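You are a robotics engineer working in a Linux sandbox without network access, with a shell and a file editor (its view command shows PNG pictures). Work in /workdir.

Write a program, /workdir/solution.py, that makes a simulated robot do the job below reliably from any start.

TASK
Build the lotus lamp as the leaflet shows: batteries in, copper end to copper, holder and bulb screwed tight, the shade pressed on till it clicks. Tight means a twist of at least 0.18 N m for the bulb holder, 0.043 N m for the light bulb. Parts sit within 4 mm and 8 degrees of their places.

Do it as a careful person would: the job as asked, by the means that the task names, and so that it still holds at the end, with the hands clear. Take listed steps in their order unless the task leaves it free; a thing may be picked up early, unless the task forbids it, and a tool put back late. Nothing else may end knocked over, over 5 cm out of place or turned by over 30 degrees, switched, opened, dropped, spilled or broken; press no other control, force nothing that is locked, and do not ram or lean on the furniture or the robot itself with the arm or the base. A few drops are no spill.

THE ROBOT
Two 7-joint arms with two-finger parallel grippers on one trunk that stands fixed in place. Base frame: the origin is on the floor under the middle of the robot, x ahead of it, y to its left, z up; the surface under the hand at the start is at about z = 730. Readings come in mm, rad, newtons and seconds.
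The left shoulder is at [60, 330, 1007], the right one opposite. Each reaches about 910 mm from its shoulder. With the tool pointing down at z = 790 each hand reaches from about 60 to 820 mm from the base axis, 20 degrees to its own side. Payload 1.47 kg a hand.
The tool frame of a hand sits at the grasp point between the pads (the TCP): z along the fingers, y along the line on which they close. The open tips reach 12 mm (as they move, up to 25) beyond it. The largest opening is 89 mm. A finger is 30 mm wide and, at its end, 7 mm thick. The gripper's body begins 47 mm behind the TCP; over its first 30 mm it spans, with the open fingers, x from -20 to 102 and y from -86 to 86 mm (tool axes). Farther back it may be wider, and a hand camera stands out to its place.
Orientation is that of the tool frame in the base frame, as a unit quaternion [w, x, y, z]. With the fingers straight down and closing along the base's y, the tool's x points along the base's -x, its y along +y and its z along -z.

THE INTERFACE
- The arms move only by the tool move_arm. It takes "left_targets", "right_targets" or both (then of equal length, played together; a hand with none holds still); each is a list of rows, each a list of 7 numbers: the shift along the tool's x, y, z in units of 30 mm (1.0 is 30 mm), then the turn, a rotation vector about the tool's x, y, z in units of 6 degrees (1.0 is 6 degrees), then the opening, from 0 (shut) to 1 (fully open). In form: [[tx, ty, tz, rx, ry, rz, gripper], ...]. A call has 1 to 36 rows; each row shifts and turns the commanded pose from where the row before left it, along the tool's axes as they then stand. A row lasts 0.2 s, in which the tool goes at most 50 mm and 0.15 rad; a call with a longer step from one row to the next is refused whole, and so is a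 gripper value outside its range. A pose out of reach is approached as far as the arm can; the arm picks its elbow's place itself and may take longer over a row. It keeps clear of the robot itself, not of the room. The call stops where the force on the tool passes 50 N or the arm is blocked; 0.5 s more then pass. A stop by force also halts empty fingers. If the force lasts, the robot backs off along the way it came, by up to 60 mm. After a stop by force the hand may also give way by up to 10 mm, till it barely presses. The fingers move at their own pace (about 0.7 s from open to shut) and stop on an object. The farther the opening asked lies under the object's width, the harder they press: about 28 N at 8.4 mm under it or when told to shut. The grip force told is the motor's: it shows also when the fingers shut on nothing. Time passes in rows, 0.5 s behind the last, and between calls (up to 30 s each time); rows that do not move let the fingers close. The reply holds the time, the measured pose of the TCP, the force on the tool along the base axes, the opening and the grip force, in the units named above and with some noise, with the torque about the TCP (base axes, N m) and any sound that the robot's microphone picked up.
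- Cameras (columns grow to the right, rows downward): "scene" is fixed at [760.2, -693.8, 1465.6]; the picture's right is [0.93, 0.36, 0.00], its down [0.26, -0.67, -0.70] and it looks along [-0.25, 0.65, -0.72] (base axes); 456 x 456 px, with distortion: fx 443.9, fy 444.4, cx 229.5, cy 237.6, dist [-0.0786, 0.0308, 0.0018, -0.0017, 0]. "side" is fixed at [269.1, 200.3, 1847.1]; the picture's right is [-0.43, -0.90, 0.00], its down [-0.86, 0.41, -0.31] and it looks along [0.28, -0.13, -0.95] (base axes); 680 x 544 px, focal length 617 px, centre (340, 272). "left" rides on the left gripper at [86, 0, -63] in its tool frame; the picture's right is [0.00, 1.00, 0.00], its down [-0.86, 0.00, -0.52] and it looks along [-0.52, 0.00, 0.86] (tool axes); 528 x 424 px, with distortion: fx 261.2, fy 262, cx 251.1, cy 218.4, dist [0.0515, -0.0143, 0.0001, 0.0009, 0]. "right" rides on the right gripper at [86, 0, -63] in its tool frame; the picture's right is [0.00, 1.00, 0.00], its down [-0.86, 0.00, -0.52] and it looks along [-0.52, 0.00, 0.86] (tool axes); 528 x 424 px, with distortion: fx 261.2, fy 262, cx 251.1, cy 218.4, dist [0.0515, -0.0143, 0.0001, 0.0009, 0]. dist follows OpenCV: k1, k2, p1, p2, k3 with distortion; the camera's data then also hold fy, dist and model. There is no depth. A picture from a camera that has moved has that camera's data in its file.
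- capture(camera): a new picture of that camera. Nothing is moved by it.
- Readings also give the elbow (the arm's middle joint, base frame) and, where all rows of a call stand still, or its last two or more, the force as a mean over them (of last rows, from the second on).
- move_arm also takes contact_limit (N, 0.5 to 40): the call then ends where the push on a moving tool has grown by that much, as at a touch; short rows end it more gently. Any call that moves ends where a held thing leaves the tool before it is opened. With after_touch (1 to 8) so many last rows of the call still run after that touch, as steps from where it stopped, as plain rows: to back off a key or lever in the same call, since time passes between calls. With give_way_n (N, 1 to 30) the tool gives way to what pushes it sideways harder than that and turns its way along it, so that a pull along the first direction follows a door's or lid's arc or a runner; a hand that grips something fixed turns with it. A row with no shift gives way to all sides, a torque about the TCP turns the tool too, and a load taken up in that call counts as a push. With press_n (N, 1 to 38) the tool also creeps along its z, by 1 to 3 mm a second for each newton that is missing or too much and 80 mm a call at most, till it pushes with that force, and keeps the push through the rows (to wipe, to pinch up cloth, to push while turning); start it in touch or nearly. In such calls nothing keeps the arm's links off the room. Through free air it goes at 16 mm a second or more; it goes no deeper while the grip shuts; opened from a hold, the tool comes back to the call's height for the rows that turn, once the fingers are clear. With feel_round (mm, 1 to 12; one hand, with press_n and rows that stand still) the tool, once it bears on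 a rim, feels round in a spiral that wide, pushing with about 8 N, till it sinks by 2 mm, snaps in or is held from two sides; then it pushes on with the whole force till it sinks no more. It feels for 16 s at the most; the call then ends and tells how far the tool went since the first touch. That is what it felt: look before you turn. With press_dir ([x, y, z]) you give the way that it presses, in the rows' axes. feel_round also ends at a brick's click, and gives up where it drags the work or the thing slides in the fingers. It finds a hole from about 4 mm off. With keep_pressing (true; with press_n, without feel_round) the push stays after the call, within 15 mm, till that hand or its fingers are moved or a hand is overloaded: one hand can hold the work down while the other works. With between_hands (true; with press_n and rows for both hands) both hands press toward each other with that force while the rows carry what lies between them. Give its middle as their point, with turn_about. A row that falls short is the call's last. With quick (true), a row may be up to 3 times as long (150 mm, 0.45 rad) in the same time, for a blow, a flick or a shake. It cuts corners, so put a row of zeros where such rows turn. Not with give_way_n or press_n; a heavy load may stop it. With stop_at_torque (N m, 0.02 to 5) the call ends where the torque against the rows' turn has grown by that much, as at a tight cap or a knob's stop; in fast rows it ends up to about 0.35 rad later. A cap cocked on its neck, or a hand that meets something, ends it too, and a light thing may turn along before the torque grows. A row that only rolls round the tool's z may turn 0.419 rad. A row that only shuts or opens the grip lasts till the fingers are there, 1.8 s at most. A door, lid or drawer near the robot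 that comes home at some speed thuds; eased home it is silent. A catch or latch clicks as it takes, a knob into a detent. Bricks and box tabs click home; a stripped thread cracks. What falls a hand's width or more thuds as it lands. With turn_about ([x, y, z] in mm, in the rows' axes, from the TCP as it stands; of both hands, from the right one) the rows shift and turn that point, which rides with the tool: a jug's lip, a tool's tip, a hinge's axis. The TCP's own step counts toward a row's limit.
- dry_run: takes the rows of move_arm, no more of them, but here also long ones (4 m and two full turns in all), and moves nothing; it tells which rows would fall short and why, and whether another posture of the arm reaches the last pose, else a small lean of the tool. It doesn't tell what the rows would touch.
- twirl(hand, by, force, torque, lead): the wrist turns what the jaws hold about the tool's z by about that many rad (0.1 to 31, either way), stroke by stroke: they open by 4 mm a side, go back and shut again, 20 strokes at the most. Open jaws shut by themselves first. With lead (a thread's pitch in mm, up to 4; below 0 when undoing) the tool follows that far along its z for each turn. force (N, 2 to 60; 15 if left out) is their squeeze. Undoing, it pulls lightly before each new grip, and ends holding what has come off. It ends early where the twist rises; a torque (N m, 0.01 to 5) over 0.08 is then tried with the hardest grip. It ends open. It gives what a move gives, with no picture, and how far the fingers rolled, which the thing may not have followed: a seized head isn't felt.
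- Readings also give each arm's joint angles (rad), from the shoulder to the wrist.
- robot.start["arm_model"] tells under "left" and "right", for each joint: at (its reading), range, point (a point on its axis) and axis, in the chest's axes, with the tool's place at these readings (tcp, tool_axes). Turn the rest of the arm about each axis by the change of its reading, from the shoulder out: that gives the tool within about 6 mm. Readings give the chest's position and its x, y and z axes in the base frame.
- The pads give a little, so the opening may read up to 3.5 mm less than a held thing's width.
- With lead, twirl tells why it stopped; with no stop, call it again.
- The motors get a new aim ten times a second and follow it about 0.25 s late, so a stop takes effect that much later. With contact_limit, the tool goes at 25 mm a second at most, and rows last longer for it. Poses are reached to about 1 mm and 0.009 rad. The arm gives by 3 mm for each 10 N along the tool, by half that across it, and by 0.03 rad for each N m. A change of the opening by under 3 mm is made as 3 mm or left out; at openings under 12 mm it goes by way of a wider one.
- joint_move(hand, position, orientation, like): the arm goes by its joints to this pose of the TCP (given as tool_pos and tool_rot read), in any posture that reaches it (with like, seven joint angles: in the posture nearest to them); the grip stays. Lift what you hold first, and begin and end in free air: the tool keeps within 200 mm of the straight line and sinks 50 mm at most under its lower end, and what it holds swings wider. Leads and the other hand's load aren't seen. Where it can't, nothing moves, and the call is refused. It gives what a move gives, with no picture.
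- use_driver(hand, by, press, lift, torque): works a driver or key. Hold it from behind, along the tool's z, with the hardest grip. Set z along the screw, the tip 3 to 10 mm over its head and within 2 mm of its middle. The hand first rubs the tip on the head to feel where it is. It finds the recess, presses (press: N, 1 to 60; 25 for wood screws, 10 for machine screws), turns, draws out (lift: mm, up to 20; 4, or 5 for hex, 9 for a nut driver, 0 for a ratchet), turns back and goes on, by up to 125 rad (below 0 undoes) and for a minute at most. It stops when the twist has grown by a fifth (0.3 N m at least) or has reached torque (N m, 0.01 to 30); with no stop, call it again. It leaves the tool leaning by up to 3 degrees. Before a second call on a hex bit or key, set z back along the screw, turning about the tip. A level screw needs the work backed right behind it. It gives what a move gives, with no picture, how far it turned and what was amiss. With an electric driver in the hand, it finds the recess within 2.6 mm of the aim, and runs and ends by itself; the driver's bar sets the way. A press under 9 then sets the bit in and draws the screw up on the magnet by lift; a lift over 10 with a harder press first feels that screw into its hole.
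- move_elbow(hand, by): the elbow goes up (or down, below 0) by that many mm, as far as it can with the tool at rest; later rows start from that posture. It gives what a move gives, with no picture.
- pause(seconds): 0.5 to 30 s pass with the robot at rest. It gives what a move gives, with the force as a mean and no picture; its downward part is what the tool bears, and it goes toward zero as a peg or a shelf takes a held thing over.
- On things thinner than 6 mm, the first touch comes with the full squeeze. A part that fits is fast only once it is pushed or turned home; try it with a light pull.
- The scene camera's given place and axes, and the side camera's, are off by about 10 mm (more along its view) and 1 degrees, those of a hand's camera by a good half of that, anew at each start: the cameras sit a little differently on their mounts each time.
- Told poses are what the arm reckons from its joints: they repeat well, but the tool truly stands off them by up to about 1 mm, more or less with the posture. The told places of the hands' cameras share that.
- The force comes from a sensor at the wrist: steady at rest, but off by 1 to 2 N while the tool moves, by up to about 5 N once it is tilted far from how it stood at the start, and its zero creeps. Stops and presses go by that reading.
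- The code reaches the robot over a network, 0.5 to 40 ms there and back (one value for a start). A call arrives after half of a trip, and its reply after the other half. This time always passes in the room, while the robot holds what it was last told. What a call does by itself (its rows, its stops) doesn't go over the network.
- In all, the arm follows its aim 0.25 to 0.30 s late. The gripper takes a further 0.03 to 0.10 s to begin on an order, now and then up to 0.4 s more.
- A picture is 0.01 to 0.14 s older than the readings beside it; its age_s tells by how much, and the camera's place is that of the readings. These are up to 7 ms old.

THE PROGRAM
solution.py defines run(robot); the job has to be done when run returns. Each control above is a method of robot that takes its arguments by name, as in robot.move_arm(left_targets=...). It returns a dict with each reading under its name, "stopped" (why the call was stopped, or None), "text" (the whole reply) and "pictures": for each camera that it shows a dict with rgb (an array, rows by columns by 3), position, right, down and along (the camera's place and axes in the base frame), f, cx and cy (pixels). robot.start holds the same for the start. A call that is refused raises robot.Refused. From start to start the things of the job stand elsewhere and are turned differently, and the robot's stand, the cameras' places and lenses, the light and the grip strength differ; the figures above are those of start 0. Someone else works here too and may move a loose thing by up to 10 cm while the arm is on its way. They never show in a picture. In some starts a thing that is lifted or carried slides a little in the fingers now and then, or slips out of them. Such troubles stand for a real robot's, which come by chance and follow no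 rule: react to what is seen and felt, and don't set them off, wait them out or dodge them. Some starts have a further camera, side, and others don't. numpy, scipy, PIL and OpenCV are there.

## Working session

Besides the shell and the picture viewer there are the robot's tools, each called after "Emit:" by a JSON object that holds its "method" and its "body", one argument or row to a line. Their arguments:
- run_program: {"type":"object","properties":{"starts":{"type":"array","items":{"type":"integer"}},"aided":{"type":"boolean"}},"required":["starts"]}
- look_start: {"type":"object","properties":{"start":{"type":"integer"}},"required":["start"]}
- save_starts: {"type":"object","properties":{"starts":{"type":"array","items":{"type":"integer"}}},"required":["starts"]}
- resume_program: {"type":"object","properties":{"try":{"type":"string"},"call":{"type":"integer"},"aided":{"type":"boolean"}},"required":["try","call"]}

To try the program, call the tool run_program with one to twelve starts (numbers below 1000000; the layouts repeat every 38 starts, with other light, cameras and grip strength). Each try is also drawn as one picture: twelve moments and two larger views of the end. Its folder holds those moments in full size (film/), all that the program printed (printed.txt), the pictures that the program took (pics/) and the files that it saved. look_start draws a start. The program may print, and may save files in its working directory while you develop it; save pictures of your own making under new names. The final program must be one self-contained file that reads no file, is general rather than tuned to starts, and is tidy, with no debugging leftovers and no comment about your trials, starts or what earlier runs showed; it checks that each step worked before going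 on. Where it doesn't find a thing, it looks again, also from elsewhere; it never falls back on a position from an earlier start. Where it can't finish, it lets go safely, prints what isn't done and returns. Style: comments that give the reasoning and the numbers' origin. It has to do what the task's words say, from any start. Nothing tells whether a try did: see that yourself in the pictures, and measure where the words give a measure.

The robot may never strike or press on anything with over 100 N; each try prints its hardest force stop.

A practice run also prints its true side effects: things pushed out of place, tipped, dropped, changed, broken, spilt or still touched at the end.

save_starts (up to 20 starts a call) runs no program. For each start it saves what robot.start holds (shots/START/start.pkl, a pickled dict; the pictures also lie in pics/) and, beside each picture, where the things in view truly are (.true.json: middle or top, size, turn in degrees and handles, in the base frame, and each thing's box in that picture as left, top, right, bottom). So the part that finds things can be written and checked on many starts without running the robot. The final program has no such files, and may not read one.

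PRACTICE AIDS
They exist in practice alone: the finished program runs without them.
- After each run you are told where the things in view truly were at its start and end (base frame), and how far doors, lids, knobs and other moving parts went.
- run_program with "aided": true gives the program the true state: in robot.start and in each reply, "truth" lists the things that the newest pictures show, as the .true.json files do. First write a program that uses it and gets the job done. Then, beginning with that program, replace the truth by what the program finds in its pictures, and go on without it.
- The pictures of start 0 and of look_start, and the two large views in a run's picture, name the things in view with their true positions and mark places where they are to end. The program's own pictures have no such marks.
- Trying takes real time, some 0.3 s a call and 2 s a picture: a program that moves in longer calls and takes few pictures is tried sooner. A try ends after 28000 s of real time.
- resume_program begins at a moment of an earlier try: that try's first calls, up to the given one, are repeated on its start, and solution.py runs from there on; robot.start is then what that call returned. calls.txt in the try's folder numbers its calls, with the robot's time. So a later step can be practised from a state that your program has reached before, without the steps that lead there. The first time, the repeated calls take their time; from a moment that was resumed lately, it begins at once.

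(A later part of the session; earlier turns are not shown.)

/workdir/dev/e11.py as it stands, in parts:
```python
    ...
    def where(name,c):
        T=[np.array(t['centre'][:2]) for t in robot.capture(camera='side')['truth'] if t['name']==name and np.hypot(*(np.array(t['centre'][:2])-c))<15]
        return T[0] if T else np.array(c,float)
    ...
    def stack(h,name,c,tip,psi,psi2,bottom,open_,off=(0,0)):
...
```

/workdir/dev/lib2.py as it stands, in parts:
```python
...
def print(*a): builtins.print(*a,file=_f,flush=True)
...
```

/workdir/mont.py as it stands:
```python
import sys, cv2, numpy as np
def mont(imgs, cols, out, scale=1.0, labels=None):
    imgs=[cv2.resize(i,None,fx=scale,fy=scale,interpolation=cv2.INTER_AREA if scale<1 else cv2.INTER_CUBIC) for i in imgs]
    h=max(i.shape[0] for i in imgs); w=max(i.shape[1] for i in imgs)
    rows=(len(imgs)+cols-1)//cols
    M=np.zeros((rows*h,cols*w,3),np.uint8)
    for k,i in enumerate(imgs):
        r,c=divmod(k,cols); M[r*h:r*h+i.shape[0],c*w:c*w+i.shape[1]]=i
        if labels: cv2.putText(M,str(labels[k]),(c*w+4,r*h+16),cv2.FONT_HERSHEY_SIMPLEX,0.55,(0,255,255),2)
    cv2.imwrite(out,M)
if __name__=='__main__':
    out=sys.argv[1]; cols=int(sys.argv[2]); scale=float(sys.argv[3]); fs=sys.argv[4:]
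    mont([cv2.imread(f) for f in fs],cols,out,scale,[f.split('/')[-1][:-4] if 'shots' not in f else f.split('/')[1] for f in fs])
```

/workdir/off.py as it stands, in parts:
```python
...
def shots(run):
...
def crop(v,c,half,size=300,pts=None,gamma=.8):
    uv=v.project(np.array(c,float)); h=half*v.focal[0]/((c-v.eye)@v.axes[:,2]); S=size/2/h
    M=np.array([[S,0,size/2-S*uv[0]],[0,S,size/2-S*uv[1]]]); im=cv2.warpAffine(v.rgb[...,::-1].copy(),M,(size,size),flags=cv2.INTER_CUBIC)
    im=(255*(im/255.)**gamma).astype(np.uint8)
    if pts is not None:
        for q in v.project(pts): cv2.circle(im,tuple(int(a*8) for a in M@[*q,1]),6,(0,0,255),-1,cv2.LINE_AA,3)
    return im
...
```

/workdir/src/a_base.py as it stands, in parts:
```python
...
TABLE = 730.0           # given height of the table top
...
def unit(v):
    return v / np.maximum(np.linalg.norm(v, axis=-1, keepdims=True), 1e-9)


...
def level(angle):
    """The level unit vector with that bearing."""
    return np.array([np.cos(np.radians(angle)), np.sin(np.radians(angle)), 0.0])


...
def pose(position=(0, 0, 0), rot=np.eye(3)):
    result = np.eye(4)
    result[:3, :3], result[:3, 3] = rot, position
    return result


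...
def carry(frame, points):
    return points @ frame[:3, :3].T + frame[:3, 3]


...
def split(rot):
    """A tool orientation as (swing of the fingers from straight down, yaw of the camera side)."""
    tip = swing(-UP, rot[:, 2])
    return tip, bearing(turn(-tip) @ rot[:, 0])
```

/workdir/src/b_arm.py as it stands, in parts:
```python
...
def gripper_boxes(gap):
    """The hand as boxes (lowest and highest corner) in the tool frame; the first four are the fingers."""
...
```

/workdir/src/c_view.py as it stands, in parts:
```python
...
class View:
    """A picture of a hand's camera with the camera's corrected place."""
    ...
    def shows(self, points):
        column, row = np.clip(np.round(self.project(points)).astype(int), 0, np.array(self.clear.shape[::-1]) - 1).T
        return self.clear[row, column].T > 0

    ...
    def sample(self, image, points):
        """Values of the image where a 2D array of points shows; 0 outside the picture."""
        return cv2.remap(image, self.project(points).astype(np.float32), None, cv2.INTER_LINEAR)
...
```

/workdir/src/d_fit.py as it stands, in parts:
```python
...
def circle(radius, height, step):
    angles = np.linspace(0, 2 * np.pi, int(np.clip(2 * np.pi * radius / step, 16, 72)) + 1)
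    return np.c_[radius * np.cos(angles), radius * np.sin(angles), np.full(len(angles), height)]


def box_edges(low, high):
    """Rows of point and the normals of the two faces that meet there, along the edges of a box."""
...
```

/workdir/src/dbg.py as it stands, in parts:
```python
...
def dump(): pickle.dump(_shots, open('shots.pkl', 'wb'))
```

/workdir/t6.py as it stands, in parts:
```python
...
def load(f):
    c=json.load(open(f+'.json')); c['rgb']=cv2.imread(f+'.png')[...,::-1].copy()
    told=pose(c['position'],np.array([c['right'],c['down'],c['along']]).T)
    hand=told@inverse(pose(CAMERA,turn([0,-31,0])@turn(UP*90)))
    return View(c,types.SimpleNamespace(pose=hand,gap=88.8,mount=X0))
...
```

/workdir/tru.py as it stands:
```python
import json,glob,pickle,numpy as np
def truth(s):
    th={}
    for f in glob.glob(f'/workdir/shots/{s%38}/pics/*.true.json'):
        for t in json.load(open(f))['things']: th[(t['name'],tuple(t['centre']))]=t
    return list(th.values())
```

```bash
cd /workdir && cat > t7.py <<'E'
from off import *
import time
runs=['022_start0','021_start40','021_start43']+[f'023_start{s}' for s in (42,46,47,51,61,71,75,39)]+['020_start27']
G=np.stack(np.meshgrid(np.arange(960,190,-2.),np.arange(780,-580,-2.),[745.],indexing='ij'),-1)[:,:,0]
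ims=[]
for r in runs:
    V,cal=shots(r); V=V[:16]; print(r,[(cal[h][0],len(cal[h][1])) for h in cal])
    T=[]
    for v in V:
        t=v.sample(v.rgb.astype(np.float32),G); ok=v.shows(G)&(unit(v.eye-G)[...,2]>.72)
        t[~ok]=np.nan; T.append(t)
    M=np.nan_to_num(np.nanmedian(T,0)).astype(np.uint8)[...,::-1].copy()
    for h in cal:
        for p in cal[h][1]:
            if p[2]>790: cv2.circle(M,(int((780-p[1])/2),int((960-p[0])/2)),1,(0,0,255),-1)
    ims.append(M)
mont(ims,3,'tmp/a.png',.8,runs)
E
time python3 t7.py 2>&1 | grep -v -i warn; grep -h -v '^\[' runs/023*/log.txt | grep -v rest
```

```text
  M=np.nan_to_num(np.nanmedian(T,0)).astype(np.uint8)[...,::-1].copy()
022_start0 [(array([-0.83, -7.53,  4.4 , -0.22, -0.1 , -0.33]), 306), (array([-2.32,  5.66,  8.14,  0.95,  0.57,  0.16]), 292)]
021_start40 [(array([-1.52, -5.06,  9.34, -0.02, -0.07, -0.08]), 257), (array([ 4.07, -3.47,  5.59, -0.2 , -0.22, -0.02]), 314)]
021_start43 [(array([ 1.58,  2.21,  2.34, -0.16, -0.41,  0.06]), 375), (array([  3.21,   3.8 , -13.74,  -0.17,  -0.23,   0.07]), 311)]
023_start42 [(array([ 4.6 ,  7.07, 10.63,  0.07,  0.59, -0.14]), 220), (array([-1.55, -1.06,  0.8 , -0.3 ,  0.01,  0.29]), 195)]
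023_start46 [(array([-3.71,  1.55,  9.15,  0.11, -0.37, -0.44]), 386), (array([ 5.39, -2.57, 12.88,  0.58,  0.23,  0.09]), 323)]
023_start47 [(array([ 4.68,  0.28, 13.92, -0.09,  0.35, -0.09]), 286), (array([-5.01,  4.8 ,  2.15, -0.08,  0.01,  0.56]), 312)]
023_start51 [(array([-2.24,  1.95, -6.26, -0.19,  0.39,  0.11]), 358), (array([-4.61,  1.98,  1.88,  0.01, -0.04, -0.33]), 431)]
023_start61 [(array([-1.63,  0.35, -3.12,  0.05, -0.23, -0.52]), 430), (array([-0.83,  4.11, -2.98,  0.13, -0.75, -0.02]), 374)]
023_start71 [(array([  2.81,  -3.83, -10.81,   0.47,  -0.1 ,  -0.13]), 377), (array([ 0.9 , -0.45, -7.36,  0.16,  0.02,  0.44]), 563)]
023_start75 [(array([-0.53,  2.44, 11.33, -0.73,  0.31, -0.51]), 343), (array([-4.36, -4.39, -1.55,  0.12,  0.3 , -0.44]), 423)]
023_start39 [(array([ 1.5 ,  2.71, -4.71,  0.52, -0.05,  0.3 ]), 303), (array([ 6.37,  0.6 ,  5.52, -0.65,  0.  , -0.49]), 460)]
020_start27 [(array([0.34, 4.05, 6.65, 0.18, 0.27, 0.46]), 233), (array([-0.7 ,  4.91,  3.96,  0.09,  0.55,  0.63]), 199)]
real	0m25.207s
user	0m29.237s
sys	0m2.390s
```

View /workdir/tmp/a.png

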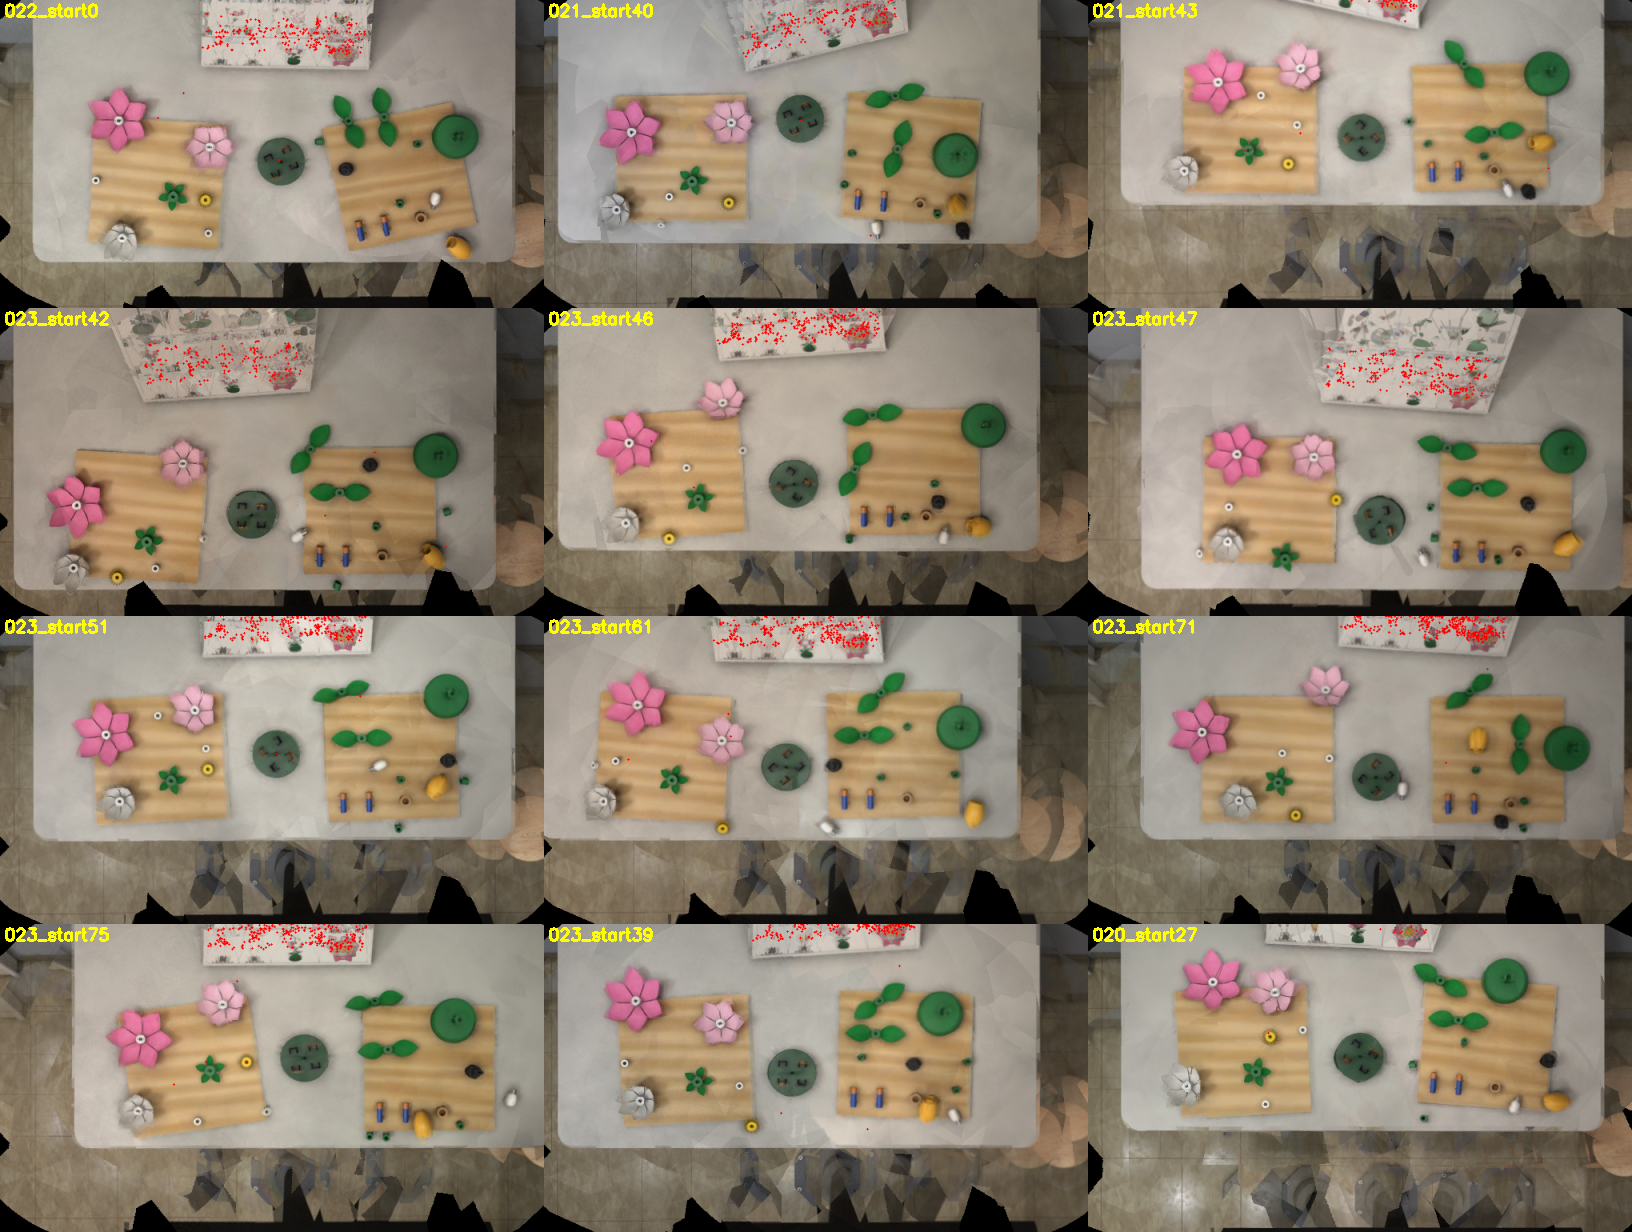

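```bash
cd /workdir && cat > src/f_map.py <<'E'
# ---------------------------------------------------------------- finding the parts

CELL = 2.0


class Map:
    """The table from above: the median of the pictures, laid on a plane half way up the low parts.

    Tall things (the stem, the hands) fall on different cells in each picture and drop out.
    """

    def __init__(self, views):
        self.views = views
        x, y = np.meshgrid(np.arange(180, 960, CELL), np.arange(-640, 820, CELL), indexing="ij")
        self.grid = np.dstack([x, y, np.full(x.shape, TABLE + 15)])
        layers = np.array([view.sample(view.tones, self.grid) for view in views])
        seen = np.array([view.shows(self.grid) & (unit(view.eye - self.grid)[..., 2] > 0.7) for view in views])
        self.covered = seen.sum(0) > 0
        # The grey table is the bright ground with the least colour; it is each picture's white balance.
        rough = self.median(layers, seen)
        bright = self.covered & (rough[..., 0] > np.median(rough[self.covered, 0]) - 0.15)
        tint = np.linalg.norm(rough[..., 1:], axis=2)
        grey = bright & (tint < np.percentile(tint[bright], 40))
        for view, layer, cells in zip(views, layers, seen):
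            view.white = np.median((layer[cells & grey] if (cells & grey).sum() > 200 else rough[grey]), axis=0)
            layer -= view.white
        self.tones = self.median(layers, seen)

    @staticmethod
    def median(layers, seen):
        ranked = np.sort(np.where(seen[..., None], layers, np.float32(9)), axis=0)
        count = seen.sum(0)[None, ..., None]
        low, high = (np.take_along_axis(ranked, np.maximum(k, 0), 0)[0] for k in ((count - 1) // 2, count // 2))
        return np.where(count[0] > 0, (low + high) / 2, np.float32(-1))

    def cells(self, points):
        index = np.round((points[..., :2] - self.grid[0, 0, :2]) / CELL).astype(int)
        return tuple(np.moveaxis(np.clip(index, 0, np.array(self.covered.shape) - 1), -1, 0))


E
cat >> off.py <<'E'
RUNS=['022_start0','021_start40','021_start43']+[f'023_start{s}' for s in (42,46,47,51,61,71,75,39)]+['020_start27']
def picture(t):
    L=t[...,0]; rg=t[...,1]/1.3; yb=t[...,2]/1.3
    m=L+yb/3; return np.clip(170*np.exp(np.dstack([m-yb,m-rg/2,m+rg/2]))-16,0,255).astype(np.uint8)[::-1,::-1].copy()
E
cat > t8.py <<'E'
from off import *
import collections,time
D=collections.defaultdict(list); ims=[]
for r in RUNS:
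    V,cal=shots(r); t0=time.time(); m=Map(V[:16]); s=int(r.split('start')[1]); pickle.dump(m.tones,open(f'tmp/map{s}.pkl','wb'))
    for t in truth(s):
        c=np.array(t['centre']); n=t['name']; a=level(t['yaw'])
        rad={'lamp foot':48,'foot cover':35,'stem sleeve':6.5,'spacer':6.5,'stamen crown':9,'calyx':25,'large petal tier':40,'medium petal tier':35,'small petal tier':25}
        if n=='battery':
            u=level(t['yaw']+90); D['blue'].append(m.tones[m.cells(c-8*u)]); D['copper'].append(m.tones[m.cells(c+17*u)]); continue
        P=np.array([c+a*k for k in (-50,-40,-30,30,40,50)]) if n=='leaf pair' else c-(3.5*a if n=='calyx' else 0)+np.array([level(t['yaw']+k)*rad[n] for k in range(0,360,72 if n=='calyx' else 60)])
        D[n].append(np.median(m.tones[m.cells(P)],0))
        if 'tier' in n: D['hub'].append(np.median(m.tones[m.cells(c+circle(7.5,0,2))],0)); D['hole'].append(m.tones[m.cells(c)])
    T=m.tones[m.covered]; D['board'].append(np.median(T[(T[:,2]>.4)&(T[:,0]>-.5)],0))
    if s==0:
        for n,c in dict(holder=(538,-84),bulb=(466,-307),shade=(342,-367),ring=(421,-275)).items(): print(n,m.tones[m.cells(np.array(c))])
    if s in(42,61): ims.append(picture(m.tones)[100:370,20:680])
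print(time.time()-t0)
for k,v in D.items(): v=np.array(v); print(k,np.median(v,0),v.std(0),v.min(0),v.max(0))
mont(ims,1,'tmp/a.png',2)
E
python3 t8.py
```

```text
holder [-1.42 -0.02 -0.05]
bulb [ 0.18 -0.01 -0.01]
shade [-0.43  0.33  1.23]
ring [-0.86  0.28  0.57]
0.7590627670288086
lamp foot [-0.68 -0.28  0.01] [0.07 0.02 0.01] [-0.79 -0.34 -0.01] [-0.55 -0.25  0.03]
blue [-0.5  -0.32 -0.83] [0.09 0.05 0.08] [-0.7  -0.43 -0.98] [-0.37 -0.24 -0.7 ]
copper [-0.31  0.47  0.73] [0.07 0.03 0.07] [-0.5   0.42  0.61] [-0.18  0.52  0.86]
foot cover [-0.85 -0.88  0.09] [0.09 0.07 0.  ] [-1.04 -0.96  0.08] [-0.68 -0.73  0.09]
stem sleeve [-0.87 -0.51  0.17] [0.17 0.08 0.06] [-1.16 -0.8   0.06] [-0.6  -0.43  0.25]
leaf pair [-0.88 -1.16  0.15] [0.07 0.05 0.01] [-1.07 -1.27  0.14] [-0.78 -1.1   0.16]
calyx [-0.95 -1.25  0.17] [0.03 0.02 0.01] [-1.04 -1.28  0.16] [-0.9  -1.21  0.19]
large petal tier [-0.07  0.72 -0.04] [0.02 0.02 0.01] [-0.1   0.68 -0.05] [-0.06  0.74 -0.03]
hub [ 0.16 -0.   -0.03] [0.11 0.01 0.01] [-0.26 -0.03 -0.05] [ 0.24  0.03 -0.  ]
hole [-0.33  0.01 -0.01] [0.32 0.03 0.04] [-1.02 -0.03 -0.08] [0.22 0.09 0.12]
spacer [ 0.17 -0.   -0.01] [0.08 0.01 0.02] [-0.03 -0.01 -0.04] [0.26 0.03 0.04]
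medium petal tier [ 0.09  0.29 -0.02] [0.03 0.01 0.01] [ 0.02  0.27 -0.03] [ 0.13  0.3  -0.  ]
small petal tier [ 0.04 -0.   -0.01] [0.03 0.   0.01] [-0.02 -0.01 -0.02] [0.07 0.   0.  ]
stamen crown [-0.2   0.16  1.31] [0.07 0.02 0.11] [-0.33  0.13  1.15] [-0.12  0.19  1.53]
board [-0.19  0.21  0.45] [0.05 0.   0.01] [-0.29  0.2   0.44] [-0.12  0.21  0.46]
```

View /workdir/tmp/a.png

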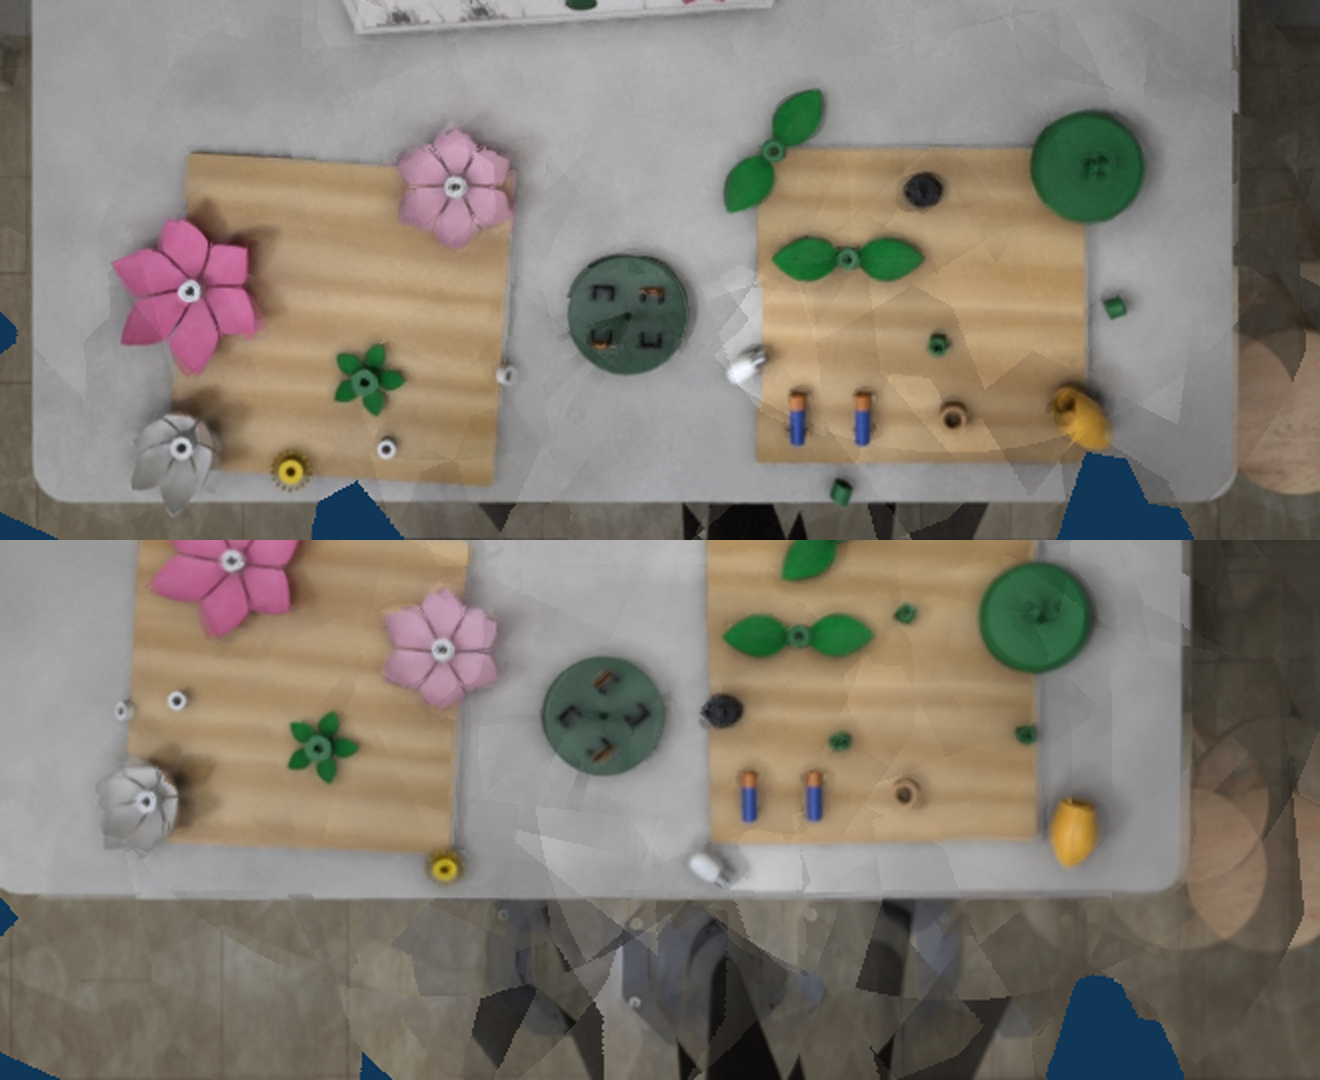

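```bash
cd /workdir && ls runs/017_start0 runs/018_start0 runs/019_start0 | head -40; python3 - <<'E'
from off import *
ims=[]
for run in ('017_start0','019_start0'):
    L=pickle.load(open(f'runs/{run}/log.pkl','rb'))
    print(run,[(i,e['hand'][0],round(e['last']['right_finger_gap']),round(np.linalg.norm(np.array(e['last']['right_tool_pos'])-e['pic']['position']))) for i,e in enumerate(L)])
E
```

```text
runs/017_start0:
calls.txt
film
film.png
log.pkl
log.txt
pics
printed.txt
solution.py

runs/018_start0:
calls.txt
film
film.png
log.txt
pics
printed.txt
solution.py

runs/019_start0:
calls.txt
film
film.png
log.pkl
log.txt
pics
printed.txt
solution.py
017_start0 [(0, 'r', 22, 107), (1, 'r', 22, 107), (2, 'l', 22, 192), (3, 'r', 22, 106), (4, 'l', 22, 197), (5, 'l', 34, 198), (6, 'l', 34, 166), (7, 'r', 34, 107), (8, 'l', 34, 192), (9, 'l', 33, 195), (10, 'l', 33, 194), (11, 'l', 33, 171), (12, 'r', 44, 107), (13, 'r', 44, 106), (14, 'l', 44, 174), (15, 'r', 44, 107), (16, 'l', 44, 201), (17, 'l', 55, 202), (18, 'l', 55, 161), (19, 'l', 12, 176), (20, 'l', 13, 177), (21, 'l', 12, 167)]
019_start0 [(0, 'r', 14, 107), (1, 'l', 14, 239), (2, 'l', 14, 239), (3, 'r', 14, 107), (4, 'l', 14, 244), (5, 'l', 14, 245), (6, 'l', 18, 245), (7, 'l', 0, 239), (8, 'l', 0, 230), (9, 'r', 0, 107), (10, 'r', 14, 106), (11, 'l', 14, 203), (12, 'l', 14, 203), (13, 'r', 14, 107), (14, 'l', 14, 213), (15, 'l', 14, 214), (16, 'l', 18, 214), (17, 'l', 0, 211), (18, 'l', 0, 199), (19, 'r', 0, 106)]
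```

```bash
cd /workdir && cat > t9.py <<'E'
from off import *
XL=np.array([-0.83,-7.53,4.4,-0.22,-0.1,-0.33])
def P(l,h):
    w,x,y,z=l[h+'_tool_rot']; return pose(l[h+'_tool_pos'],Rotation.from_quat([x,y,z,w]).as_matrix())
ims=[]
for run,idx in (('017_start0',(2,6,9,20)),('019_start0',(2,12))):
    L=pickle.load(open(f'runs/{run}/log.pkl','rb'))
    for i in idx:
        e=L[i]; l=e['last']; v=View(e['pic'],types.SimpleNamespace(pose=P(l,'left'),gap=88.8,mount=XL)); H=P(l,'right')
        pts=np.vstack([box_edges(*b)[:,0] for b in gripper_boxes(l['right_finger_gap'])])
        pts=carry(H,pts[pts[:,2]>-130]); pts=pts[(pts-v.eye)@v.axes[:,2]>30]
        ims.append(crop(v,carry(H,np.array([0,0,-25.])),95,520,pts,.5))
mont(ims,3,'tmp/a.png')
E
python3 t9.py
```

```text
(no output)
```

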